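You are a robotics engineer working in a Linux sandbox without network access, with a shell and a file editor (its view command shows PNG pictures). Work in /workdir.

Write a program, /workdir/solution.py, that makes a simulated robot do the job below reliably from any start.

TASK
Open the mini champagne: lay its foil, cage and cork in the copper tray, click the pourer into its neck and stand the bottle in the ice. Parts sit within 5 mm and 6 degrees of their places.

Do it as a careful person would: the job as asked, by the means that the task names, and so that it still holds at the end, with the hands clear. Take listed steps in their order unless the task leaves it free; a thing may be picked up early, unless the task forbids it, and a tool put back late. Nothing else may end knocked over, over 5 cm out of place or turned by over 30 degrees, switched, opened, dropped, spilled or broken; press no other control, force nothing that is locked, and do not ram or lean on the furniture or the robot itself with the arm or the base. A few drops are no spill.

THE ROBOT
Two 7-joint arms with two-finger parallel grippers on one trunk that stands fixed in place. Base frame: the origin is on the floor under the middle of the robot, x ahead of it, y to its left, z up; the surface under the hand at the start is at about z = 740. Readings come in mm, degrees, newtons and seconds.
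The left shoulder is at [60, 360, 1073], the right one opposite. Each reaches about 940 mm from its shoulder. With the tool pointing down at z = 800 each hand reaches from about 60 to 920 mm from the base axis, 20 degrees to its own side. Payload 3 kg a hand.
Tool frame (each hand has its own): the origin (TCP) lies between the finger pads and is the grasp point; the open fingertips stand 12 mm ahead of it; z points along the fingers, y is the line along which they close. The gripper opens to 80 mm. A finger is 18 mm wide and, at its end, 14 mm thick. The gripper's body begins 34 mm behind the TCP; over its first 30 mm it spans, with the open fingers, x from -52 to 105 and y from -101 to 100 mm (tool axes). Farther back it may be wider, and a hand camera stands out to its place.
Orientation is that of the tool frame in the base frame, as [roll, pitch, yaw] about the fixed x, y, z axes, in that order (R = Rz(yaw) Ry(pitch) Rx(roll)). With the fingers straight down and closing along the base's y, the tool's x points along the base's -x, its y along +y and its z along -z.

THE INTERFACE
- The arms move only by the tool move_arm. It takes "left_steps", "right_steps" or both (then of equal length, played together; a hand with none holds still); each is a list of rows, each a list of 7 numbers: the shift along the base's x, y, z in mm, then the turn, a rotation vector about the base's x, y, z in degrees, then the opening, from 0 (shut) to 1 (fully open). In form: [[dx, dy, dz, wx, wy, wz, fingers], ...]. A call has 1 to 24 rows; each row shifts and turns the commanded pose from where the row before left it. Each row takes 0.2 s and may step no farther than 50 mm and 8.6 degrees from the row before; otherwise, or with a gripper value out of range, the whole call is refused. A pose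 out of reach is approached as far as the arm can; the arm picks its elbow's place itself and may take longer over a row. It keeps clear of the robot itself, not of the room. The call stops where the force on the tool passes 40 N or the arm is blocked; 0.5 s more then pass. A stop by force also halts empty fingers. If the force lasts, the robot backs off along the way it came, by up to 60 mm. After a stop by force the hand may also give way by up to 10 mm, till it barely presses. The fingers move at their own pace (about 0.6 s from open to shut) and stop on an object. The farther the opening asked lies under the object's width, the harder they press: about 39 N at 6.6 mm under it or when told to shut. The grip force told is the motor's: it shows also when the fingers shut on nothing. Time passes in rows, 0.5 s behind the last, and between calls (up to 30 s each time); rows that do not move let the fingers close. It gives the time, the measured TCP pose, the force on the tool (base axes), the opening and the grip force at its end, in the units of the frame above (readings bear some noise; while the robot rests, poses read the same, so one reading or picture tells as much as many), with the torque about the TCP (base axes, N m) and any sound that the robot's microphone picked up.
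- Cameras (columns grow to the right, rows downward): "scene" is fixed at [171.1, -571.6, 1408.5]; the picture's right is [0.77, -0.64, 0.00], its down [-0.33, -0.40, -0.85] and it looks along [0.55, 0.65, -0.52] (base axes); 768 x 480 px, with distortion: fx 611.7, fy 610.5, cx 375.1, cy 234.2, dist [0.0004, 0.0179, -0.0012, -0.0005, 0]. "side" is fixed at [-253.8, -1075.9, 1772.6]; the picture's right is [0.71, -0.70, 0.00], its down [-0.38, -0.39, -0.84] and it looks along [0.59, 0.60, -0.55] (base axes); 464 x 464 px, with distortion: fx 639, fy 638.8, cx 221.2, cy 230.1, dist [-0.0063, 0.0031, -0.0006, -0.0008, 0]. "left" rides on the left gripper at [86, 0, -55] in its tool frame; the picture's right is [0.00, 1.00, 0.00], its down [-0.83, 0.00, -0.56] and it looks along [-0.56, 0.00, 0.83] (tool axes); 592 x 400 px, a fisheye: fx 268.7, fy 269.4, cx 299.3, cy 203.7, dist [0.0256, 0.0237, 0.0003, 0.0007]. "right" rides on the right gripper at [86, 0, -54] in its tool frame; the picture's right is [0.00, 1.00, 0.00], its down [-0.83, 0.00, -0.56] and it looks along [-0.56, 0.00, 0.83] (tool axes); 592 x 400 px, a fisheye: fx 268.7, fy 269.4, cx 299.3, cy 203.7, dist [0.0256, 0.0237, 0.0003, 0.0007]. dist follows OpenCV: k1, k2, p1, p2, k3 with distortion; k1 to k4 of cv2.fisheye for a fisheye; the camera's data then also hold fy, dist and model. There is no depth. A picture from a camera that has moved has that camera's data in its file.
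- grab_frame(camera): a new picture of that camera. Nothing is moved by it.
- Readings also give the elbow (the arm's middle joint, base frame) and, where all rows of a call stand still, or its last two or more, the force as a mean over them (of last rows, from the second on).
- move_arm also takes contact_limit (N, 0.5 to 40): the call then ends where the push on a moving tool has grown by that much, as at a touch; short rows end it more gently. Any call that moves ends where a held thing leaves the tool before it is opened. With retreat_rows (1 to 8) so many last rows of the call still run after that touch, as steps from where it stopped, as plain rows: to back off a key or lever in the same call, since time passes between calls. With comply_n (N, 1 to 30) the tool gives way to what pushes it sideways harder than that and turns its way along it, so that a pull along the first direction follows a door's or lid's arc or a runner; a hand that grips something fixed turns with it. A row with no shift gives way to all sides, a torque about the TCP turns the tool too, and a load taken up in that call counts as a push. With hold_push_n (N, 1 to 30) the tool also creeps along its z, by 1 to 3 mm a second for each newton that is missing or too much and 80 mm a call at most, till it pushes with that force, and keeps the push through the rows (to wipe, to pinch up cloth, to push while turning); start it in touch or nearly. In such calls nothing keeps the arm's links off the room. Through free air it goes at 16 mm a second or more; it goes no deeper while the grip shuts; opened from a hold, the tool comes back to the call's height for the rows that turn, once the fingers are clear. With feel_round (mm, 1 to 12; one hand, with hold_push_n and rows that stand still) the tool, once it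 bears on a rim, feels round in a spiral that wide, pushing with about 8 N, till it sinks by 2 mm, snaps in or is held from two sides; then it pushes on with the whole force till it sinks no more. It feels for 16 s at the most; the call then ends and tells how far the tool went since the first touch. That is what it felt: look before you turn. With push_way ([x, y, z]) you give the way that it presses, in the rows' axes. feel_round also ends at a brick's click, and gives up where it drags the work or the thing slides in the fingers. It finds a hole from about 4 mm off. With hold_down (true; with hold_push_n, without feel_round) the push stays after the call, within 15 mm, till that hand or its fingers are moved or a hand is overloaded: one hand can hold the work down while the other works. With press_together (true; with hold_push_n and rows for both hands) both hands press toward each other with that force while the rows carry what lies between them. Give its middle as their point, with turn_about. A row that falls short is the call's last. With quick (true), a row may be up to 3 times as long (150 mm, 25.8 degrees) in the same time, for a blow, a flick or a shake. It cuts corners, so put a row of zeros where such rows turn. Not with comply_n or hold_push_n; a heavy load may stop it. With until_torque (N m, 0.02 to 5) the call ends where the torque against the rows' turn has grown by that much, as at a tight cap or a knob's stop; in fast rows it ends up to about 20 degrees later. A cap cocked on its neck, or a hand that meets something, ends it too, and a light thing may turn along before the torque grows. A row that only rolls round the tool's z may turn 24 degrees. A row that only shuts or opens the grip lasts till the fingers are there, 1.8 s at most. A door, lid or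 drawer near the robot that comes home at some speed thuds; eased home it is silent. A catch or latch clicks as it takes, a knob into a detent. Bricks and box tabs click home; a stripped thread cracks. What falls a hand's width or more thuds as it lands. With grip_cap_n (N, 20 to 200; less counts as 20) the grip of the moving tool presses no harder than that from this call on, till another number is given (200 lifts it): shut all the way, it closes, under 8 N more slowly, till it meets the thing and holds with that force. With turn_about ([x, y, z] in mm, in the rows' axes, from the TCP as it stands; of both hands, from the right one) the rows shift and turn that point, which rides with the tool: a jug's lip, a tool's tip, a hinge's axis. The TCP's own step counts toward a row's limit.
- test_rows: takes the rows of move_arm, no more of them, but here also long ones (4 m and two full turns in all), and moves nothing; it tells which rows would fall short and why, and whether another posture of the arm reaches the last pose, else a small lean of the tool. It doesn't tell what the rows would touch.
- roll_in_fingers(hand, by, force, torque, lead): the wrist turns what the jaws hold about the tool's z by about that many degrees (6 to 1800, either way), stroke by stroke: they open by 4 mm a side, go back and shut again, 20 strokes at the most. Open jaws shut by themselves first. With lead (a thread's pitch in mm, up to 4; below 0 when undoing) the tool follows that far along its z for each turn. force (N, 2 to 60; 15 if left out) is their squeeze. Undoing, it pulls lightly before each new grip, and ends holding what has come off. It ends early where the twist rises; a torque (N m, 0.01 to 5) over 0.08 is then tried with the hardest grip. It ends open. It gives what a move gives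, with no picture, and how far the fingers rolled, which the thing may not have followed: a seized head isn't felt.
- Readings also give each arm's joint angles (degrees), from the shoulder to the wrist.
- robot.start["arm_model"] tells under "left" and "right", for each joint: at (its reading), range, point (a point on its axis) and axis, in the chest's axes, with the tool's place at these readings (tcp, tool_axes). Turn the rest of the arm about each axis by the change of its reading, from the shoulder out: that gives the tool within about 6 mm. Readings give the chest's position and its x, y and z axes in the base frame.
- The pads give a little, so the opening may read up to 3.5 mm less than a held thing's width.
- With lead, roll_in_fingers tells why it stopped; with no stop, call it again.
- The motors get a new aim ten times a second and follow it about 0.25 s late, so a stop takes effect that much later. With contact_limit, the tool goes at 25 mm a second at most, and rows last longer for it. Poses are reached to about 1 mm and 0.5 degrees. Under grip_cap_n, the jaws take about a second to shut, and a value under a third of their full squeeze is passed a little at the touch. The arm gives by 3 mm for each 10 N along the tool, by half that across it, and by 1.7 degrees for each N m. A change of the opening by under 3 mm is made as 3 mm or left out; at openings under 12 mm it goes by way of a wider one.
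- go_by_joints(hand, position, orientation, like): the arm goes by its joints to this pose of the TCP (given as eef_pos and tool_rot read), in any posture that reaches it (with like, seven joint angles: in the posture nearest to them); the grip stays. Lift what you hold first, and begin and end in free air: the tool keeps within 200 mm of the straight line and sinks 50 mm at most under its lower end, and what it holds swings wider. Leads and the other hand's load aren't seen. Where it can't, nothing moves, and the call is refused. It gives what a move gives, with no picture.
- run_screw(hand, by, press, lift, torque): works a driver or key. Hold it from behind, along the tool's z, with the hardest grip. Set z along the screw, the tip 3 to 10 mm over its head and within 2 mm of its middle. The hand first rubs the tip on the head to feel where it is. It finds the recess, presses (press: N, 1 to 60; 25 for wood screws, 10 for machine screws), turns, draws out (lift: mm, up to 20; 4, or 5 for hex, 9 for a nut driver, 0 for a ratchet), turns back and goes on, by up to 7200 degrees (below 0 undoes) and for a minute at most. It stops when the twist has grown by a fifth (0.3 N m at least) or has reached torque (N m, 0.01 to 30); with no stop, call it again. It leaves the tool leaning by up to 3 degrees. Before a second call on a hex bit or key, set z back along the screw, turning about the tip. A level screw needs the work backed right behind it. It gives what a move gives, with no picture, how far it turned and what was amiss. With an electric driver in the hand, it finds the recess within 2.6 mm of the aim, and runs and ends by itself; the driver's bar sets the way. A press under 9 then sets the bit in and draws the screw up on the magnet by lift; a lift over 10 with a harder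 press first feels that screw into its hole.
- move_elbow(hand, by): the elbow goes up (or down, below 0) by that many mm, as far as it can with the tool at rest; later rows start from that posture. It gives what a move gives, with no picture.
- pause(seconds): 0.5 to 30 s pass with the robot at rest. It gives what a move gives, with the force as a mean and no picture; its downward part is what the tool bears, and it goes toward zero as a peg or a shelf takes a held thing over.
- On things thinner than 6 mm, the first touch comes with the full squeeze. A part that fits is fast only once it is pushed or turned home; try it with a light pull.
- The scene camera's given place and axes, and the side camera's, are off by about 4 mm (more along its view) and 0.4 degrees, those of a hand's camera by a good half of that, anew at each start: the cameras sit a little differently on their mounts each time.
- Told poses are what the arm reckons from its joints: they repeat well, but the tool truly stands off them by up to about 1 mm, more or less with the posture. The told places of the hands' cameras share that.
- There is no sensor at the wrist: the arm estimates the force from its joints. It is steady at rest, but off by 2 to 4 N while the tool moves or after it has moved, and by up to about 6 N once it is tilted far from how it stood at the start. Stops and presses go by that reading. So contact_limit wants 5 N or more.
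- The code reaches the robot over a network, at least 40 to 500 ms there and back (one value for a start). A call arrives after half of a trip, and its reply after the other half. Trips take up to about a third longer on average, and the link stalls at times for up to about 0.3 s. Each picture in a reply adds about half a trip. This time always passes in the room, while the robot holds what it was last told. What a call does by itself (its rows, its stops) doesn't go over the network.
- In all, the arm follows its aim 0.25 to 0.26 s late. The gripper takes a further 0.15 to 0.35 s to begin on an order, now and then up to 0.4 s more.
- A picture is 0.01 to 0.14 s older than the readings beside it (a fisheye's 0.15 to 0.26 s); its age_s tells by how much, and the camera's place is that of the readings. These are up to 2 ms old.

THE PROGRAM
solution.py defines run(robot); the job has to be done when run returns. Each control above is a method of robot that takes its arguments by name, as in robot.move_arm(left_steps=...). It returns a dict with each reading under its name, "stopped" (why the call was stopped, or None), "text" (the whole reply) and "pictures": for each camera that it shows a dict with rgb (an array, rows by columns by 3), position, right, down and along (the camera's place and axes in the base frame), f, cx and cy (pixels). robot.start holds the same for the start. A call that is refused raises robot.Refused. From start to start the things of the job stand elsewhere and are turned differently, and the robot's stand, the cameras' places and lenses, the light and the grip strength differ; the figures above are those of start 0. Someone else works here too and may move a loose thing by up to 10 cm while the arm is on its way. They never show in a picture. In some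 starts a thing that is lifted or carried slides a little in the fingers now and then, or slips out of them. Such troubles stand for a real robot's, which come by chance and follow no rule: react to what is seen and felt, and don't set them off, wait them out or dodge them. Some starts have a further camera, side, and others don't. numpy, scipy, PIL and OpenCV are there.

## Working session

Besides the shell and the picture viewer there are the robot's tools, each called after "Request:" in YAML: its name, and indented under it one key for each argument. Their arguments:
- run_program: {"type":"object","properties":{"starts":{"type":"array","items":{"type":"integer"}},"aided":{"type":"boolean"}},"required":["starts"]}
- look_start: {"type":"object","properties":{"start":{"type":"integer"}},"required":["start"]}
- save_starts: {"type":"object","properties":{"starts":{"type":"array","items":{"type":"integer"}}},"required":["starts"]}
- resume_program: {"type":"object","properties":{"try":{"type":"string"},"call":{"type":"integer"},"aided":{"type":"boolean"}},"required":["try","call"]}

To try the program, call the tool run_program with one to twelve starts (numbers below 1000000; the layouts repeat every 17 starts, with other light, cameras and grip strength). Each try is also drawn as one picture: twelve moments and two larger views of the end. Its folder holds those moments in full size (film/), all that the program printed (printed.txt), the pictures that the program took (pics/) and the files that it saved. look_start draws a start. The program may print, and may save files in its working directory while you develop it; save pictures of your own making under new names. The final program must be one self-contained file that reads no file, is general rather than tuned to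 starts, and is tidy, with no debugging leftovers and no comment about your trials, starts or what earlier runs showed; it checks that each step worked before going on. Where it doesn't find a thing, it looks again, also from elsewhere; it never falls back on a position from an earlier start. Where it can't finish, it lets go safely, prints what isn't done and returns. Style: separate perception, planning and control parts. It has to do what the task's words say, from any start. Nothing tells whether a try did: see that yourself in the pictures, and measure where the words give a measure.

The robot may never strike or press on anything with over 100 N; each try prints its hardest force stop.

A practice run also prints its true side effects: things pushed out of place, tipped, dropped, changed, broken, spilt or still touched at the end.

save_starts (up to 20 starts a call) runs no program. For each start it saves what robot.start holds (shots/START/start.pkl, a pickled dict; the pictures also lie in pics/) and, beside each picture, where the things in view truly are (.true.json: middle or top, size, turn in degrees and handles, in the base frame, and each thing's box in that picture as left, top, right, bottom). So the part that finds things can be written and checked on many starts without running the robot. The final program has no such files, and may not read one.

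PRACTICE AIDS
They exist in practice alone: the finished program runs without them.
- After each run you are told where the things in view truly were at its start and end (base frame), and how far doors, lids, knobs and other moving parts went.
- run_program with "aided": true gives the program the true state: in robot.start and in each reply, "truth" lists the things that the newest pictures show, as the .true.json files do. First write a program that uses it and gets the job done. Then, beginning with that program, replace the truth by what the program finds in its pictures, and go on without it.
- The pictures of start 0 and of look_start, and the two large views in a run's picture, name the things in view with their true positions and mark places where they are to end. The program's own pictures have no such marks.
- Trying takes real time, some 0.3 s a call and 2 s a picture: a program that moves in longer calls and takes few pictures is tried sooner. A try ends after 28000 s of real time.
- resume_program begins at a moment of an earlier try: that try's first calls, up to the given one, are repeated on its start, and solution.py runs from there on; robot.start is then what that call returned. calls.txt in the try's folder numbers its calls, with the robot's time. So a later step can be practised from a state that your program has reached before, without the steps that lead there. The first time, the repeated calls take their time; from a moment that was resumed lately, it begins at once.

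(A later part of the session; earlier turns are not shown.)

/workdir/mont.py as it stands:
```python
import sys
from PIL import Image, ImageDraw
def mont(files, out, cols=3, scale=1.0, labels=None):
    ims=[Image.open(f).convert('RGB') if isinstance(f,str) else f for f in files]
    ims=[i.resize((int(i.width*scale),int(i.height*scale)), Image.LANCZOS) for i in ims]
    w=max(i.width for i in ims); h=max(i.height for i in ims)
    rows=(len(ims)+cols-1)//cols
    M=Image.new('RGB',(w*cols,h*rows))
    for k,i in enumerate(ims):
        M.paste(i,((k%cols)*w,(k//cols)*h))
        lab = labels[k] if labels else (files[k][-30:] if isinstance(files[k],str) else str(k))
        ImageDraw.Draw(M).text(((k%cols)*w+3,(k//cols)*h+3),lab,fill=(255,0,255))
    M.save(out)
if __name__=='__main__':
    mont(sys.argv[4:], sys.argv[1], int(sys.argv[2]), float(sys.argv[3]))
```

```bash
cd /workdir; cat src/b_kit.py; cat dev/lib.py; ls runs/055_start116 runs/055_start116/pics | head -80
```

```text
# ======================================================================================
# Shapes of the kit and of the hand
# ======================================================================================

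TABLE = 740.0


class Solid:
    """A slab with rounded corners: a box, cylinder, ring or ball, as its measures say."""

    def __init__(self, pose, half, corner=0.0, wall=0.0, pad=0.0):
        self.pose, self.half, self.corner, self.wall, self.pad = pose, np.asarray(half, float), corner, wall, pad

    def moved(self, pose):
        return Solid(pose @ self.pose, self.half, self.corner, self.wall, self.pad)

    def bounds(self):
        extent = np.abs(self.pose.axes) @ self.half + self.pad
        return self.pose.at - extent, self.pose.at + extent

    def distance(self, points):
        out = np.abs(self.pose.local(points)) - self.half
        x, y, z = out[..., 0] + self.corner, out[..., 1] + self.corner, out[..., 2]
        side = np.hypot(np.maximum(x, 0), np.maximum(y, 0)) + np.minimum(np.maximum(x, y), 0) - self.corner
        if self.wall:
            side = np.maximum(side, -side - self.wall)
        return np.hypot(np.maximum(side, 0), np.maximum(z, 0)) + np.minimum(np.maximum(side, z), 0) - self.pad

    def entry(self, eye, rays):
        """How far each ray from `eye` goes before it meets the solid's outer surface."""
        eye, rays, half = self.pose.local(eye), rays @ self.pose.axes + 1e-9, self.half + self.pad
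        ends = np.stack([(-half - eye) / rays, (half - eye) / rays])
        near, far = ends.min(0).max(-1), ends.max(0).min(-1)
        if self.corner + self.pad == half[0]:
            curved = np.array([1, 1, self.pad > 0])
            a, b = (rays * rays) @ curved, (rays * eye) @ curved
            root = np.sqrt(np.maximum(b * b - a * ((eye * eye) @ curved - half[0] ** 2), 0))
            near, far = np.maximum(near, (-b - root) / a), np.minimum(far, (-b + root) / a)
        return np.where((near < far) & (near > 0), near, np.inf)

    def skin(self, spacing):
        """Points on the surface of a box or cylinder."""
        points = lattice(*[np.linspace(-h, h, int(np.ceil(2 * h / spacing)) + 1) for h in self.half])
        points = points[np.any(np.abs(points) > self.half - 1e-6, axis=1)]
        if self.corner:
            points[:, :2] *= (self.corner / np.maximum(level_distance(points, 0), self.corner))[:, None]
        return self.pose.place(points)


def box(low, high):
    low, high = np.array(low, float), np.array(high, float)
    return Solid(Pose((low + high) / 2), (high - low) / 2)


def drum(radius, low, high, wall=0.0, x=0.0):
    return Solid(Pose((x, 0, (low + high) / 2)), (radius, radius, (high - low) / 2), radius, wall)


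def ball(centre, radius):
    return Solid(Pose(centre), (0, 0, 0), pad=radius)


class Round:
    """A turned shape. Its profile runs from the foot up: (height, radius, paint from there on).

    `tilts` are the angles of its axis off the vertical at which it can lie on its side.
    """

    def __init__(self, name, profile, tilts=(90,)):
        self.name, self.tilts = name, tilts
        self.heights, self.radii = np.array([row[:2] for row in profile], float).T
        self.paints = [row[2] for row in profile]
        self.length, self.radius = self.heights[-1], self.radii.max()
        bands = zip(self.heights, self.heights[1:], self.radii, self.radii[1:])
        self.solids = [drum(max(r0, r1), h0, h1) for h0, h1, r0, r1 in bands if h1 > h0]

    def radius_at(self, height):
        return np.interp(height, self.heights, self.radii)

    def middle(self, pose):
        return pose.at + pose.z * self.length / 2

    def rise(self, axis):
        """How high the foot's centre is when the shape rests with its axis along `axis`."""
        up = np.asarray(axis)[..., 2:]
        return np.max(self.radii * np.sqrt(np.maximum(1 - up * up, 0)) - self.heights * up, axis=-1)

    def resting(self, middle, axes, ground):
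        """The pose with these axes and its middle over `middle` that rests on the ground."""
        at = middle - axes[..., 2] * self.length / 2
        return Pose(at * (1, 1, 0) + np.multiply.outer(ground + self.rise(axes[..., 2]), UP), axes)


BOTTLE = Round('bottle', [(0, 23, 'glass'), (2, 26.3, 'glass'), (6, 28, 'glass'), (95, 28, 'glass'), (105, 26.5, 'glass'), (124, 21, 'dark'),
                          (133.5, 18.2, 'gold'), (150, 15, 'gold'), (173, 13, 'glass'), (181, 13.5, 'glass'),
                          (186, 13.5, 'glass'), (190, 12.5, 'glass')])
FOIL = Round('foil', [(0, 17.7, 'foil'), (36.2, 17.7, 'foil'), (40, 16.7, 'foil'), (42, 13.5, 'foil')])
CAGE = Round('cage', [(0, 15.5, None), (26, 14.8, 'gold'), (31.5, 14.8, 'gold'), (35, 11.8, 'gold')])
CORK = Round('cork', [(0, 8.7, 'cork'), (16, 8.7, 'cork'), (16, 11, 'cork'), (18, 12.4, 'cork'), (25, 13, 'cork'),
                      (31.5, 12.4, 'cork'), (34, 10.4, 'cork')], tilts=(76, 90))
POURER = Round('pourer', [(0, 8.2, 'dark'), (18, 8.2, 'dark'), (18, 13.5, 'copper'), (35, 13.5, 'copper'),
                          (40, 7.5, 'copper'), (57, 6.5, 'copper'), (68, 8, 'copper')])
STAND = Round('stand', [(0, 22, 'cork'), (21, 22, 'cork')])


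class Tray:
    """The tray with its ice bucket; x runs from the bucket to the flat part."""
    name = 'tray'
    half, corner, rim, floor = np.array([130.0, 75.0]), 21.0, 20.0, 4.0
    bucket_x, bucket_radius, bucket_top = -55.0, 62.5, 96.0
    ice, well_radius, well_floor = 88.0, 30.0, 16.0
    weight_centre, bearing_radius = np.array([-28.0, 0, 0]), 85.0
    solids = [Solid(Pose((0, 0, rim / 2)), (*half, rim / 2), corner, wall=8),
              Solid(Pose((0, 0, 0)), (*half, floor / 2), corner),
              drum(bucket_radius, 0, bucket_top, wall=bucket_radius - well_radius, x=bucket_x)]


class Leaflet:
    """The board with the instructions; it leans back, towards its +y, from its lower edge."""
    name = 'leaflet'
    half_width, slope = 210.0, about(EX, -30) @ UP
    solids = [Solid(Pose(153 * slope + 6 * EY, about(EX, -30)), (half_width, 8, 153)), box((-half_width, 0, 0), (half_width, 193, 12))]


TRAY, LEAFLET = Tray(), Leaflet()
PARTS = FOIL, CAGE, CORK
SMALL = (*PARTS, POURER)      # these may come to rest any way up
HEAD_DOWN = about(EX, 180)

# How high each part sits on its base, and where the leaflet puts each thing in the tray.
SEATS = {(FOIL, BOTTLE): 170, (CAGE, BOTTLE): 175, (CORK, BOTTLE): 174, (POURER, BOTTLE): 172, (POURER, STAND): 3}
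IN_TRAY = {FOIL: Pose((40, 35, TRAY.floor)), CAGE: Pose((95, 25, TRAY.floor)),
           CORK: Pose((65, -35, TRAY.floor + CORK.length), HEAD_DOWN),
           BOTTLE: Pose((TRAY.bucket_x, 0, TRAY.well_floor))}

LABEL_EDGES, LABEL_HEIGHTS = (-165, -15), (32, 44, 56, 68)     # bearings round the bottle, and heights on it


@cache
def dressed(base, parts):
    """The outer shape of a thing with these parts on it."""
    if not parts:
        return base
    layers = [(base, 0)] + [(part, SEATS[part, base]) for part in parts]
    bands = [(h0 + seat, h1 + seat, r0, r1, paint) for shape, seat in layers
             for h0, h1, r0, r1, paint in zip(shape.heights, shape.heights[1:], shape.radii, shape.radii[1:], shape.paints)
             if h1 > h0 and paint]
    levels, profile = np.unique([band[:2] for band in bands]), []
    for span in zip(levels, levels[1:]):
        radii, paint = max(((np.interp(span, band[:2], band[2:4]), band[4]) for band in bands if band[0] < np.mean(span) < band[1]),
                           key=lambda layer: layer[0].sum())
        if profile and abs(profile[-1][1] - radii[0]) < 0.01:
            profile.pop()
        elif profile and profile[-1][1] < radii[0]:
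            profile[-1] = (*profile[-1][:2], paint)
        profile += [(span[0], radii[0], paint), (span[1], radii[1], paint)]
    return Round(base.name, profile)


FULL_OPENING = 80.0
CAMERA = Pose((86, 0, -55), about(EY, -34))
HAND_BODY = [box((-17, -101, -52), (17, 101, -34)), box((-25, -101, -72), (25, 101, -52)),
             box((-32, -101, -110), (32, 101, -72)), box((-28, -95, -150), (28, 95, -110)),
             box((-52, -16, -81), (-25, 16, -45)), drum(44, -207, -108),
             Solid(Pose((91, 0, -67), CAMERA.axes), (14, 13, 14)),
             Solid(Pose((55, 0, -85), about(EY, -24)), (28, 5, 5))]


def fingers(width):
    return [box(*np.sort([(-9, side * (width / 2 + gap), z0), (9, side * (width / 2 + thick), z1)], axis=0))
            for side in (1, -1) for gap, thick, z0, z1 in ((0, 15, -12, 12), (6, 26, -34, -12))]


def hand_solids(tool, width):
    return [solid.moved(tool) for solid in HAND_BODY + fingers(width)]


def hand_frame(heading, tilt):
    """Tool axes that point down, tilted about the closing line towards `heading`.

    The camera is on the side away from `heading`: underneath for a positive tilt.
    """
    return about(UP, heading) @ about(EY, -np.asarray(tilt, float)) @ np.diag([-1.0, 1.0, -1.0])

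# loads src/*.py as one namespace and adds drawing helpers
import sys,pickle,json,glob,time,os; sys.path.insert(0,'/workdir')
for _f in sorted(glob.glob('/workdir/src/*.py')): exec(compile(open(_f).read(),_f,'exec'))
from PIL import Image
from mont import mont
np.set_printoptions(precision=2,suppress=True,linewidth=200)
def start(s): return pickle.load(open(f'/workdir/shots/{s}/start.pkl','rb'))
def tool_of(st,h): return Pose(st[h+'_eef_pos'],Rotation.from_euler('xyz',st[h+'_tool_rot'],degrees=True).as_matrix())
def truth_of(s):
    T={}
    for c in ('right','left','scene','side'):
        try:
            for t in json.load(open(f'/workdir/shots/{s}/pics/000_{c}.true.json'))['things']: T[t['name']]=t
        except FileNotFoundError: pass
    return T
def pic_of(png):
    d=json.load(open(png[:-4]+'.json')); d['rgb']=np.array(Image.open(png).convert('RGB')); return d
def draw(v,sets,s=3,crop=True,pad=20,base=None):
    im=cv2.resize((np.clip(v.image if base is None else base,0,1)*255).astype(np.uint8),None,fx=s,fy=s,interpolation=cv2.INTER_CUBIC); U=[]
    for P,col in zip(sets,[(0,255,0),(255,0,255),(0,255,255),(255,0,0),(255,255,0),(0,0,255)]*5):
        px=v.project(P); px=px[v.shows(P,px)]; uv=(px+.5)*s-.5; U.append(uv)
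        for u in uv: cv2.circle(im,(int(round(u[0])),int(round(u[1]))),1,col,-1)
    U=np.concatenate(U)
    if crop and len(U): lo=np.maximum(U.min(0)-pad,0).astype(int); hi=(U.max(0)+pad).astype(int); im=im[lo[1]:hi[1],lo[0]:hi[0]]
    return Image.fromarray(im)
def outl(app,pose,v): return pose.place(app.outline(pose,v.eye)[0])
SHAPES={t.name:t for t in (TRAY,LEAFLET,STAND,BOTTLE,FOIL,CAGE,CORK,POURER)}
class Snap:
    """one picture of a run with the program's state before it"""
    def __init__(s,d,st):
        s.d=d; s.st=st; s.side=d['side']; r=d['reading']; s.tool=tool_of(r,s.side); s.width=r[s.side+'_width']; s.truth=d['truth']; s.n=d['n']
        o='left' if s.side=='right' else 'right'
        s.other=Arm(st,o).solids(np.array(r[o+'_joint angles']),r[o+'_width'])
        s.view=View(d['picture'],Pose(*d['mount']),hand_solids(s.tool,s.width)).behind(s.other)
        s.held=d['load'] and Pose(*d['load'][1]); s.load=d['load'] and SHAPES[d['load'][0]]
    def scene(s):
        sc=Scene(); sc.poses={SHAPES[k]:Pose(*v) for k,v in s.d['poses'].items()}; sc.bases={SHAPES[k]:SHAPES[v] for k,v in s.d['bases'].items()}; sc.bare=s.d['bare'].astype(float); return sc
def rundir(n): return glob.glob(f'/workdir/runs/{n:03d}_*' if isinstance(n,int) else '/workdir/runs/%03d_start%d'%n)[0]
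_RUNS={}
def rundata(n):
    if n not in _RUNS:
        if len(_RUNS)>2: _RUNS.clear()
        _RUNS[n]=pickle.load(open(rundir(n)+'/snaps.pkl','rb'))
    return _RUNS[n]
def snap(n,i): d=rundata(n); return Snap(d['snaps'][i-1],d['start'])
def scatter(sets,xr,yr,title='',size=(620,420),lines=()):
    im=np.full((size[1],size[0],3),255,np.uint8)
    def px(x,y): return np.stack([(np.asarray(x)-xr[0])/(xr[1]-xr[0])*size[0],(yr[1]-np.asarray(y))/(yr[1]-yr[0])*size[1]],-1).astype(int)
    for ax,r in enumerate((xr,yr)):
        st=next(s for s in (.25,.5,1,2,5,10,20,50,100) if (r[1]-r[0])/s<17)
        for v in np.arange(np.ceil(r[0]/st)*st,r[1],st):
            a,b=(px(v,yr[0]),px(v,yr[1])) if ax==0 else (px(xr[0],v),px(xr[1],v))
            cv2.line(im,tuple(map(int,a)),tuple(map(int,b)),(215,215,215) if v else (120,120,120),1); cv2.putText(im,f'{v:g}',(int(a[0])+2,int(a[1])-3),0,.38,(0,0,0))
    for (x,y),col in zip(sets,[(220,0,0),(0,0,220),(0,150,0),(200,120,0),(150,0,150),(0,160,160)]*9):
        for u in px(x,y): cv2.circle(im,tuple(map(int,u)),1,col,-1 if len(x)<1500 else 0) if len(x)<1500 else (0<=u[0]<size[0] and 0<=u[1]<size[1] and im.__setitem__((u[1],u[0]),col))
    for x,y in lines: cv2.polylines(im,[px(x,y).astype(np.int32)],False,(0,0,0),1)
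    cv2.putText(im,title,(60,14),0,.5,(0,0,0)); return Image.fromarray(im)
def all_snaps(runs):
    for run in runs:
        for i in range(3,len(rundata(run)['snaps'])+1): yield run,i,snap(run,i)
runs/055_start116:
calls.txt
film
film.png
log.txt
pics
printed.txt
snaps.pkl
solution.py

runs/055_start116/pics:
000_left.json
000_left.png
000_right.json
000_right.png
000_scene.json
000_scene.png
000_side.json
000_side.png
002_left.json
002_left.png
004_right.json
004_right.png
006_left.json
006_left.png
009_right.json
009_right.png
012_right.json
012_right.png
024_left.json
024_left.png
045_right.json
045_right.png
064_right.json
064_right.png
073_right.json
073_right.png
077_right.json
077_right.png
080_right.json
080_right.png
085_right.json
085_right.png
095_right.json
095_right.png
097_right.json
097_right.png
106_right.json
106_right.png
113_right.json
113_right.png
125_right.json
125_right.png
129_right.json
129_right.png
134_right.json
134_right.png
139_right.json
139_right.png
143_right.json
143_right.png
152_right.json
152_right.png
166_right.json
166_right.png
171_right.json
171_right.png
176_right.json
176_right.png
180_right.json
180_right.png
184_right.json
184_right.png
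190_right.json
190_right.png
194_right.json
194_right.png
198_right.json
198_right.png
203_right.json
```

```bash
cd /workdir; cat src/e_control.py; cat dev/q30.py
```

```text
# ======================================================================================
# Control
# ======================================================================================

MOST_ROWS = 24
STILL = np.zeros(6)
TOUCH = 7.0     # the force that tells of a touch, safely above the noise of a moving arm


class Setback(Exception):
    """A step has not had its effect, but may be tried again."""


def shift_row(shift):
    return np.append(shift, np.zeros(3))


def roll_pitch_yaw(axes):
    yaw = bearing(axes[:, 0])
    rest = about(UP, -yaw) @ axes
    return np.degrees([np.arctan2(-rest[1, 2], rest[1, 1]), np.arctan2(-rest[2, 0], rest[0, 0])]).tolist() + [float(yaw)]


class Rig:
    """The link to the robot, with its latest readings and the sounds that it has picked up."""

    def __init__(self, robot):
        self.robot, self.reading, self.sounds = robot, robot.start, ''

    def call(self, control, **arguments):
        """Runs a control and returns why it was stopped, if it was."""
        try:
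            self.reading = getattr(self.robot, control)(**arguments)
        except self.robot.Refused as refusal:
            raise Setback(f'{control} was refused: {refusal}') from refusal
        self.sounds += ' '.join(line for line in self.reading['text'].splitlines() if line.startswith('heard'))
        return self.reading['stopped']

    def picture(self, camera):
        self.call('pause', seconds=0.5)     # pictures are older than the poses told with them
        return self.robot.grab_frame(camera=camera)['pictures'][camera]


class Hand:
    """Drives one arm with its gripper and camera."""

    def __init__(self, rig, side):
        self.rig, self.side = rig, side
        self.arm = Arm(rig.robot.start, side)
        self.opening = self.width   # as asked of the fingers
        self.load = None
        self.mount_error = Pose()

    def read(self, name):
        return np.array(self.rig.reading[f'{self.side}_{name}'], float)

    @property
    def tool(self):
        return Pose(self.read('eef_pos'), Rotation.from_euler('xyz', self.read('tool_rot'), degrees=True).as_matrix())

    @property
    def joints(self):
        return self.read('joint angles')

    @property
    def width(self):
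        return float(self.read('width'))

    @property
    def holding(self):
        return self.read('grip_force') > 1 and self.width > 8

    def solids(self):
        return self.arm.solids(self.joints, self.width)

    def calibrate(self):
        self.open(FULL_OPENING)
        picture = self.rig.picture(self.side)
        self.mount_error = calibrate_camera(picture, self.tool)

    def look(self):
        picture = self.rig.picture(self.side)
        return View(picture, self.mount_error, hand_solids(self.tool, self.width))

    def play(self, steps, **options):
        rows = [[*map(float, step), min(self.opening / FULL_OPENING, 1.0)] for step in steps]
        return self.rig.call('move_arm', **{f'{self.side}_steps': rows}, **options)

    def set_fingers(self, opening, **options):
        """Asks for an opening, and waits till the fingers are there or have come to rest on something."""
        self.opening, before = opening, np.inf
        for _ in range(4):
            self.play([STILL], **options)
            if min(abs(self.width - opening), abs(self.width - before)) < 0.7:
                break
            before = self.width

    def grip_lightly(self, width):
        """Seeks the opening at which the fingers just hold. They make no small steps, so each try starts from wider."""
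        opening = width - 0.6
        for _ in range(10):
            self.set_fingers(opening + 8)
            self.set_fingers(opening)
            force = self.read('grip_force')
            if 2 < force < 7.5:
                break
            opening += 0.3 if force > 2 else -0.4

    def open(self, width):
        self.load = None
        if abs(width - self.opening) > 1:
            self.set_fingers(width)

    def follow(self, path, **options):
        """Runs along a path, and returns why it was stopped, if it was."""
        while path:
            path = sweep(self.tool, path[0]) + path[1:]
            poses, path = join([self.tool] + path[:MOST_ROWS]), path[MOST_ROWS:]
            if len(poses) > 1 and (stopped := self.play(np.hstack(poses[:-1].step_to(poses[1:])), **options)):
                return stopped
            if not self.tool.near(poses[-1], 12, 4):
                return 'the pose is out of reach'

    def move(self, path):
        if stopped := self.follow(path):
            self.arm.shunned.append(self.joints)
            raise Setback(f'the {self.side} arm was stopped: {stopped}')

    def move_to(self, goal, step=ROW_SHIFT):
        self.move(sweep(self.tool, goal, shift=step))

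    def settle(self, goal):
        """Moves to a pose in free air as closely as the arm can."""
        for _ in range(2):
            if not self.tool.near(goal, 1, 0.7):
                self.move_to(goal, 15)

    def feel_to(self, goal, step=5.0, force=TOUCH):
        """Moves slowly towards a pose, and tells whether a touch ended the move."""
        return bool(self.follow(sweep(self.tool, goal, shift=step), contact_limit=force))

    def swing(self, posture):
        tool = self.arm.forward(posture)[0]
        self.arm.shunned.append(posture)    # unless the arm gets there
        if stopped := self.rig.call('go_by_joints', hand=self.side, position=tool.at.tolist(),
                                    orientation=roll_pitch_yaw(tool.axes), like=posture.tolist()):
            raise Setback(f'the {self.side} arm was stopped: {stopped}')
        self.arm.shunned.pop()

    def leave(self, grip):
        """Opens, and backs off from what the fingers held."""
        self.open(grip.opening)
        raised = self.tool.shifted(grip.slide_off * UP)
        self.move(sweep(self.tool, raised, shift=6) + sweep(raised, backed(self.tool, grip.standoff), shift=12))

    def loosen(self):
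        """Pulls straight up in short steps, and tells whether what the fingers hold came off its seat."""
        self.rig.sounds = ''
        for step in range(8):
            if self.play([shift_row(1.5 * UP)] * 2) or not self.holding:
                break
            if 'pop' in self.rig.sounds or (step > 1 and self.read('force')[2] > -TOUCH):
                return True
        return False

    def lift(self, goal):
        """Pulls straight up to a pose, slowly at first, and tells whether the load came along."""
        for _ in range(3):      # a light grip may be told as lost while it still holds
            slow = self.tool.shifted(UP * min(goal.at[2] - self.tool.at[2], 30))
            stopped = self.follow(sweep(self.tool, slow, shift=3) + sweep(slow, goal, shift=10))
            free = self.holding and self.read('force')[2] > -15
            if not (stopped and free):
                return free
        return False

    def lower(self, release):
        """Lowers the load till it bears on something, and tells how far above the release that is."""
        if self.tool.at[2] < release.at[2] + SLIDE + 3 or not self.feel_to(release.shifted((SLIDE + 2) * UP)):
            before = np.inf
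            while self.tool.at[2] < before - 1.5:    # an early touch counts once it repeats
                before = self.tool.at[2]
                if not self.feel_to(release.shifted(-1.2 * UP), 1.2, 5) or self.tool.at[2] < release.at[2] + 3:
                    break
        return self.tool.at[2] - release.at[2]

    def set_down(self, release):
        if (early := self.lower(release)) > SLIDE:
            raise Setback(f'the {self.load.shape.name} met something on its way down')
        return early

    def press_home(self):
        """Pushes down, harder each time, and tells whether a click was heard."""
        self.rig.sounds = ''
        for force in (14, 21, 26, 30):
            self.play([STILL] * 10, hold_push_n=force, push_way=[0, 0, -1])
            if 'snap' in self.rig.sounds:
                break
        self.ease()
        return 'snap' in self.rig.sounds

    def feel_round(self):
        """Feels for a hole under the load, which bears on its rim, and tells whether the load sank in."""
        height = self.tool.at[2]
        self.play([STILL] * 10, hold_push_n=8, push_way=[0, 0, -1], feel_round=6)
        self.ease()
        return self.tool.at[2] < height - 6

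    def ease(self):
        """Raises the arm's aim until the tool no longer presses down."""
        for _ in range(8):
            push = self.read('force')[2]
            if push < 3:
                break
            self.play([shift_row(UP * min(0.4 * push, 4)), STILL, STILL])
exec(open('lib.py').read())
s=snap((48,113),35); sc=s.scene(); arm=Arm(s.st,'right')
pose=sc.poses[BOTTLE]; shape=sc.shape(BOTTLE)
pl=Planner(arm,sc.solids(BOTTLE)+s.other,sc.poses); goal=tray_goal(BOTTLE,True)
t=plan_transfer(pl,shape,pose,GRIPS[BOTTLE],goal,staging_spots(sc,BOTTLE,pose.at,arm.shoulder,pl.solids)); print(t.cost,t.pick.at,bearing(t.pick.axes[:,1])-90,t.posture,t.goal is goal)
pick=Pose([578.9,132.3,906.2],hand_frame(-57,-60)); load=Load(shape,pick.inverse()@pose,GRIPS[BOTTLE])
_f=Planner.follow
def f(self,joints,path,width,load=None,spare=0.):
    r=_f(self,joints,path,width,load,spare)
    if path:
        ps,c=self.arm.track(joints,path); T=join(path)
        print(len(path),round(T.at[:,2].max()),'cost',round(r[0],2),'track',round(c,2), '' if ps is None else (round(hand_gap(self.solids,T,width).min(),1),round(self.arm_gap(ps).min(),1),load and round(load.gap(self.solids,T).min(),1),ps[-1].round()))
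    return r
Planner.follow=f
lifted=pick.shifted(25*UP); q=arm.approach(np.array([22,45,12,84,57,69,57.]),lifted,10)[0]; print('from',q,arm.low,arm.high)
print(pl.placings(shape,load.held[None],goal,54)[1].ravel()[:3])
try: print(len(pl.delivery(q,lifted,load,goal)[1]))
except NoWay as e: print(e)
```

```bash
cd /workdir; grep -n "" runs/055_start116/log.txt | sed -n '/approach cork/,+32p' | cut -c1-220
```

```text
118:    approach cork cost 3.8 pick [576.  117.7 945.2] h31 t45 l-0 anchor None (21.2s)
119:  #92 186s r 1  [545.7  99.4 980.1] h31 t45 l-0 F[-1.6 -0.1 -1. ] w41.9/0 q[ 40  19  -3 116 -87   4  92]  
120:  #93 188s r 10 {'contact_limit': 7.0} [575.7 117.6 945.4] h31 t45 l-0 F[-2.3  0.5 -0.4] w41.9/0 q[ 38  28  -1 107 -92   4  97]  
121:  #94 190s r 1 {'grip_cap_n': 200} [575.7 117.6 945.4] h31 t45 l-0 F[-2.4  0.6 -0.3] w23.7/34 q[ 38  28  -1 107 -92   4  97]  
122:  #95 191s r 1 {'grip_cap_n': 200} [575.7 117.6 945.4] h31 t45 l-0 F[-2.4  0.7 -0.3] w23.7/34 q[ 38  28  -1 107 -92   4  97]  
123:  #96 194s r 12  [575.5 117.  986.8] h31 t45 l-0 F[-3.6  1.1 -1.7] w23.7/34 q[ 35  23   2 110 -78   5  82]   heard: pop
124:    delivery 32 (0.2s)
125:  #97 200s r 24  [ 582.2 -162.7  987.9] h113 t-38 l-0 F[-1.6  1.4 -0.9] w0.0/26 q[-16  17  50 118 -54  71 -51]  stopped in row 24 (right hand): the held thing left the tool; the commanded pose is now the measured one
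126:    carry raised Setback('the right arm was stopped: stopped in row 24 (right hand): the held thing left the tool; the commanded pose is now the measured one') (0.2s)
127:    !! cork MOVED by [-1. -2. -1.] now [617. -50. 752.] yaw 162.0 tilt 76
128:  #98 201s r 1  [ 582.2 -162.6  987.8] h113 t-38 l-0 F[-1.6  1.4 -1. ] w41.6/0 q[-16  17  50 118 -54  71 -51]  
129:  #99 203s r 5  [ 570.3 -134.1 1027.2] h113 t-38 l-0 F[-1.9  3.2 -0.6] w41.6/0 q[-14  14  52 115 -49  76 -53]  
130:  #101 picture 17 right
131:    confirm cork False  (0.1s)
132:    journey [0, 'J', 3] (0.2s)
133:  #102 207s r J  [ 546.2 -107.6  959.8] h120 t-60 l0 F[-2.3  2.4 -0.4] w41.6/0 q[ 43  19   1 118 -60  77 -43] dq1 
134:  #103 208s r 3  [ 546.7 -107.7  882.9] h120 t-60 l-0 F[-1.   1.6  0.3] w41.6/0 q[ 42  28   1 117 -62  74 -36]  
135:  #105 picture 18 right
136:    find cork False  (0.6s)
137:    journey [31] (0.1s)
138:  #106 216s r 24  [ 582.  -247.2  883.2] h-43 t-61 l0 F[ 1.   1.7 -5. ] w41.6/0 q[ 10  41 -15  94  42 101  24]  
139:  #107 218s r 7  [ 593.9 -287.8  882.8] h-90 t-60 l-0 F[ 0.1  1.3 -2.5] w41.6/0 q[  8  26 -18 121  71  76  34]  
140:  #109 picture 19 right
141:    find cork False  (0.6s)
142:    journey [46] (0.1s)
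143:  #110 226s r 24  [ 603.8 -236.9  902.9] h51 t-34 l0 F[-2.3  1.9 -1. ] w41.6/0 q[ 26  30  -9 100 -14  79 -28]  
144:  #111 231s r 22  [ 612.8 -192.2  919.2] h180 t-10 l-0 F[-0.5  0.6 -2.5] w41.6/0 q[   6   14   10  128  -11   29 -154]  
145:  #113 picture 20 right
146:    find cork True [605.5 -64.1 748.4] y57.3 z[0.6 0.8 0.2] ERR [-2.  -0.6  0.6] yaw -104.7 tilt 76.0/76 (0.9s)
147:    approach raised NoWay('there is no way to take the cork') (23.7s)
148:    journey [8] (0.0s)
149:  #114 260s r 8  [582.9 -41.9 831.3] h140 t0 l0 F[ 0.   1.8 -1.9] w41.6/0 q[  23   31    9  113   -8   36 -104]  
150:  #116 picture 21 right
```

View /workdir/runs/055_start116/film.png

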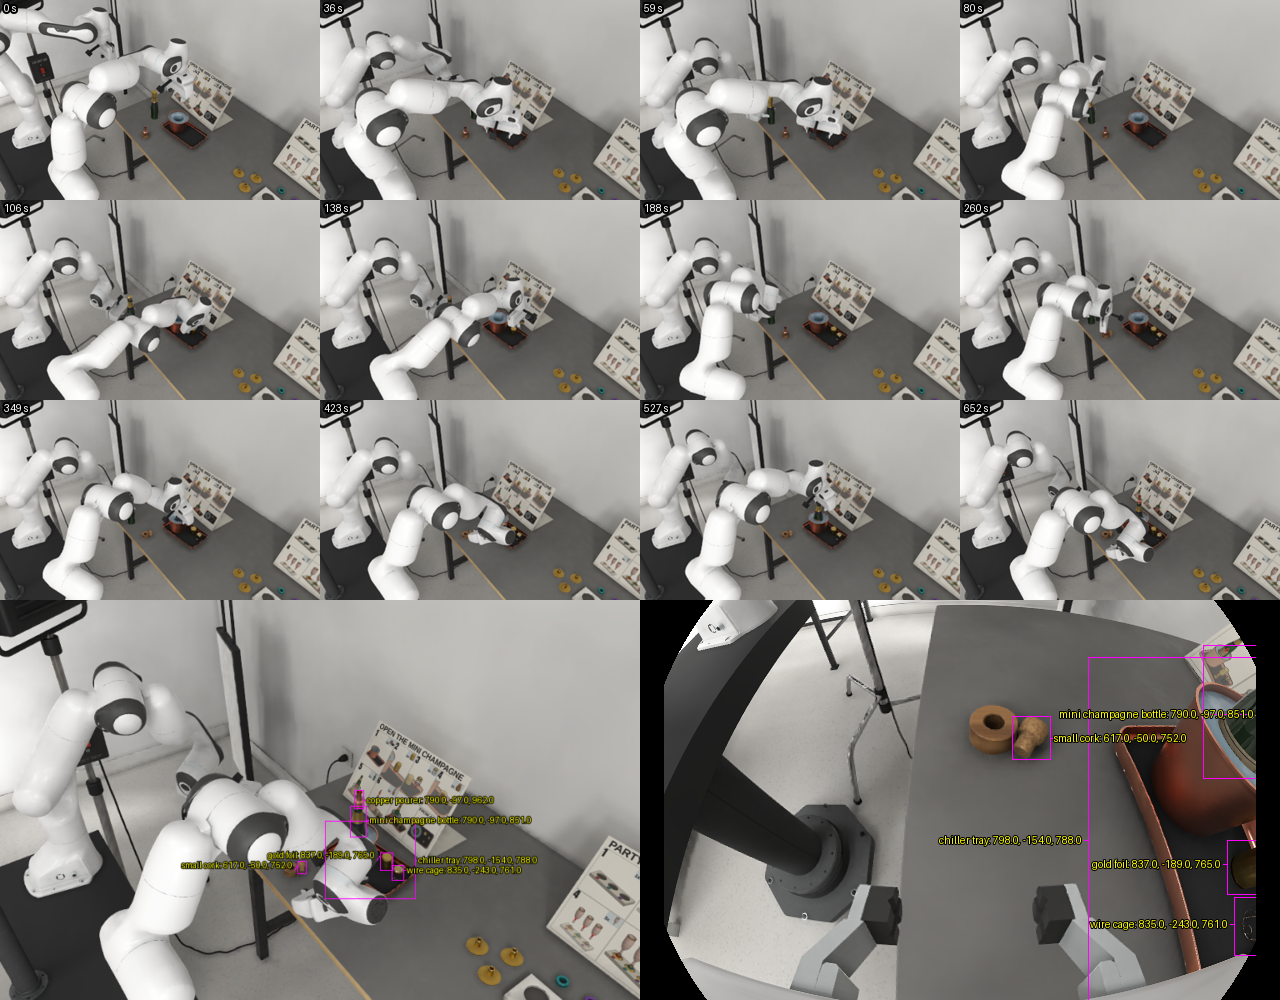

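```bash
cd /workdir; for d in runs/05[2-5]_*; do echo $d $(stat -c %y $d/solution.py | cut -c12-19) $(stat -c %y $d/film.png | cut -c12-19) $(tail -1 $d/calls.txt | cut -c1-30); done; cat dev/tail.py
```

```text
runs/052_start130 11:55:12 00:00:00 198 456.8 s grab_frame
runs/053_start130 11:57:17 00:00:00 181 436.6 s grab_frame
runs/054_start130 11:58:32 00:00:00 185 441.0 s grab_frame
runs/055_start116 12:10:29 00:00:00 260 651.5 s grab_frame
runs/055_start122 12:10:42 00:00:00 254 538.0 s grab_frame
runs/055_start130 12:10:29 00:00:00 214 524.8 s grab_frame
runs/055_start132 12:10:40 00:00:00 253 474.4 s grab_frame
runs/055_start133 12:10:30 00:00:00 238 499.7 s grab_frame
runs/055_start134 12:10:42 00:00:00 238 450.6 s grab_frame
runs/055_start135 12:10:42 00:00:00 316 579.6 s grab_frame
runs/055_start136 12:10:30 00:00:00 265 524.7 s grab_frame


# ---- dev tail (not part of the final program)
import time as _t, pickle as _pk, traceback as _tb
np.set_printoptions(precision=1, suppress=True, linewidth=200)
_NAMES = {'chiller tray': 'tray', 'mini champagne bottle': 'bottle', 'gold foil': 'foil', 'wire cage': 'cage', 'small cork': 'cork', 'copper pourer': 'pourer', 'bottle leaflet': 'leaflet'}
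_S = dict(n=0, pics=0, truth={}, job=None, t0=_t.process_time(), log=open('log.txt', 'w'), snaps=[])
def _log(*a):
    print(*a, file=_S['log'], flush=True)
def _desc(t):
    h = bearing(t.axes[:, 1]) - 90
    return f"{t.at} h{wrap(h):.0f} t{np.degrees(np.arctan2(t.z @ towards(h), -t.z[2])):.0f} l{np.degrees(np.arcsin(t.axes[2, 1])):.0f}"
def _truth(r):
    for t in r.get('truth') or []:
        _S['truth'][_NAMES.get(t['name'], t['name'])] = t
_S['last'] = {}
def _watch(r):
    job = _S['job']
    for t in r.get('truth') or []:
        if t['name'] not in _NAMES: continue
        n = _NAMES[t['name']]; c = np.array(t['centre'], float)
        if n in ('foil', 'cage', 'cork') and any(p.name == n for p in job.scene.bases): continue
        hands = [h for h in (job.left, job.right) if h.load and h.load.shape.name == n and h.holding]
        if not hands and n == 'pourer' and job.right.load and job.right.load.shape.name == 'bottle': hands = [job.right]
        if hands: key = (hands[0].side, id(hands[0].load)); v = hands[0].tool.local(c)
        else: key = None; v = c
        old = _S['last'].get(n)
        if old and old[0] == key and np.linalg.norm(v - old[1]) < 2: continue
        if old and old[0] == key: _log(f"    !! {n} {'SLID in ' + key[0] if key else 'MOVED'} by {v - old[1]} now {c} yaw {t.get('yaw')} tilt {t.get('tilt')}")
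        _S['last'][n] = key, v
_call = Rig.call
def _c(self, control, **a):
    _S['n'] += 1
    try: r = _call(self, control, **a)
    except Setback as e: _log('  REFUSED', control, e); raise
    _watch(self.reading)
    if control != 'pause':
        side = a.get('hand') or ('left' if 'left_steps' in a else 'right'); R = self.reading; h = getattr(_S['job'], side)
        opts = {k: v for k, v in a.items() if k not in ('left_steps', 'right_steps', 'hand', 'position', 'orientation', 'like', 'push_way')}
        _log(f"  #{_S['n']} {R['time']:.0f}s {side[0]} {'J' if 'hand' in a else len(a[side + '_steps'])} {opts or ''} {_desc(h.tool)} F{h.read('force')} w{h.width}/{h.read('grip_force'):.0f} q{h.joints.round().astype(int)}",
             f"dq{np.abs(h.joints - a['like']).max():.0f}" if 'like' in a else '', r or '', *[l for l in R['text'].splitlines() if l.startswith('heard')])
    return r
Rig.call = _c
def _p(self, camera):
    self.call('pause', seconds=0.5); _S['n'] += 1; _S['pics'] += 1
    r = self.robot.grab_frame(camera=camera); _S['truth'] = {}; _truth(r); job = _S['job']; h = getattr(job, camera); sc = job.scene
    _log(f"  #{_S['n']} picture {_S['pics']} {camera}")
    def P(p): return (np.array(p.at), np.array(p.axes))
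    _S['snaps'].append(dict(n=_S['n'], side=camera, reading={k: v for k, v in self.reading.items() if k != 'pictures'}, mount=P(h.mount_error), truth=dict(_S['truth']),
        poses={k.name: P(v) for k, v in sc.poses.items()}, bases={k.name: v.name for k, v in sc.bases.items()}, bare=sc.bare.astype(np.int8),
        load=h.load and (h.load.shape.name, P(h.load.held)), picture={k: v for k, v in r['pictures'][camera].items()}))
    return r['pictures'][camera]
Rig.picture = _p
def _err(thing, pose):
    t = _S['truth'].get('pourer' if thing is STAND else thing.name)
    if not t or thing is LEAFLET: return ''
    mid = pose.at if thing in (TRAY, STAND) else pose.at + pose.z * {'bottle': 190}.get(thing.name, getattr(thing, 'length', 0)) / 2
    return f"ERR {mid - t['centre']} yaw {wrap(pose.yaw - t['yaw']):.1f} tilt {angle_between(pose.z, UP):.1f}/{t.get('tilt')}"
def _wrap(cls, name, show):
    f = getattr(cls, name)
    def g(self, *a, **k):
        t = _t.process_time()
        try: r = f(self, *a, **k)
        except (NoWay, Setback) as e: _log(f'    {name} raised {e!r} ({_t.process_time() - t:.1f}s)'); raise
        _log(f'    {name}', show(self, r, *a), f'({_t.process_time() - t:.1f}s)'); return r
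    setattr(cls, name, g)
def _seen(s, r, thing, *a): return f"{thing.name} {r} " + (f"{s.poses[thing].at} y{s.poses[thing].yaw:.1f} z{s.poses[thing].z} {_err(thing, s.poses[thing])}" if r else '')
_wrap(Scene, 'confirm', _seen); _wrap(Scene, 'find', _seen)
_wrap(Scene, 'label_is_clear', lambda s, r: r)
_wrap(Hand, 'lower', lambda s, r, *a: f'{r:.1f}')
_wrap(Scene, 'misplacement', lambda s, r, thing: f'{thing.name} {r:.1f} views {len(s.sightings.get(thing, []))}')
_wrap(Job, 'approach', lambda s, r, hand, thing, plan: f"{thing.name} cost {r.cost:.1f} pick {_desc(r.pick)} anchor {r.goal and r.goal.anchor and r.goal.anchor.name}")
_wrap(Job, 'carry', lambda s, r, *a: _desc(r))
_wrap(Planner, 'journey', lambda s, r, *a: [len(l) if isinstance(l, list) else 'J' for l in r])
_wrap(Planner, 'delivery', lambda s, r, *a: len(r[1]))
_init = Job.__init__
def _i(self, robot): _S['job'] = self; _init(self, robot); _truth(robot.start)
Job.__init__ = _i
_run = run
def run(robot):
    try: _run(robot)
    except Exception: _log(_tb.format_exc()); print(_tb.format_exc()[-900:])
    _pk.dump(dict(snaps=_S['snaps'], start={k: v for k, v in robot.start.items() if k != 'pictures'}), open('snaps.pkl', 'wb'))
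    print(f"calls {_S['n']} pictures {_S['pics']} cpu {_t.process_time() - _S['t0']:.0f}s time {_S['job'].rig.reading['time']:.0f}s")
import resource as _rs
_run2 = run
def run(robot):
    _run2(robot); print('rss', _rs.getrusage(_rs.RUSAGE_SELF).ru_maxrss // 1024)
_ct = cage_twist
def cage_twist(pose, view):
    r = _ct(pose, view); t = _S['truth'].get('cage'); _log(f"    twist {r} " + (f"err {wrap(pose.yaw + r - t['yaw']):.1f}" if t else '')); return r
_run3 = run
def run(robot):
    _run3(robot)
    if not robot.start.get('truth'): return
    T = {}
    for s in _S['snaps']: T.update(s['truth'])
    for t in robot.grab_frame(camera='scene').get('truth') or []: T[_NAMES.get(t['name'], t['name'])] = t
    tray = Pose(T['tray']['centre'], about(UP, T['tray']['yaw']))
    out = [f"{p.name} {level_distance(tray.local(np.array(T[p.name]['centre'], float)), IN_TRAY[p].at):.1f}/z{T[p.name]['centre'][2]:.0f}/t{T[p.name].get('tilt')}" for p in (*PARTS, BOTTLE) if p.name in T]
    line = 'SCORE ' + ' '.join(out) + ' yaws ' + ' '.join(f"{wrap(T[n]['yaw'] - T['tray']['yaw']):.0f}" for n in ('cage', 'bottle') if n in T) + f" pourer z{T['pourer']['centre'][2]:.0f}"
    print(line); _log(line)
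```

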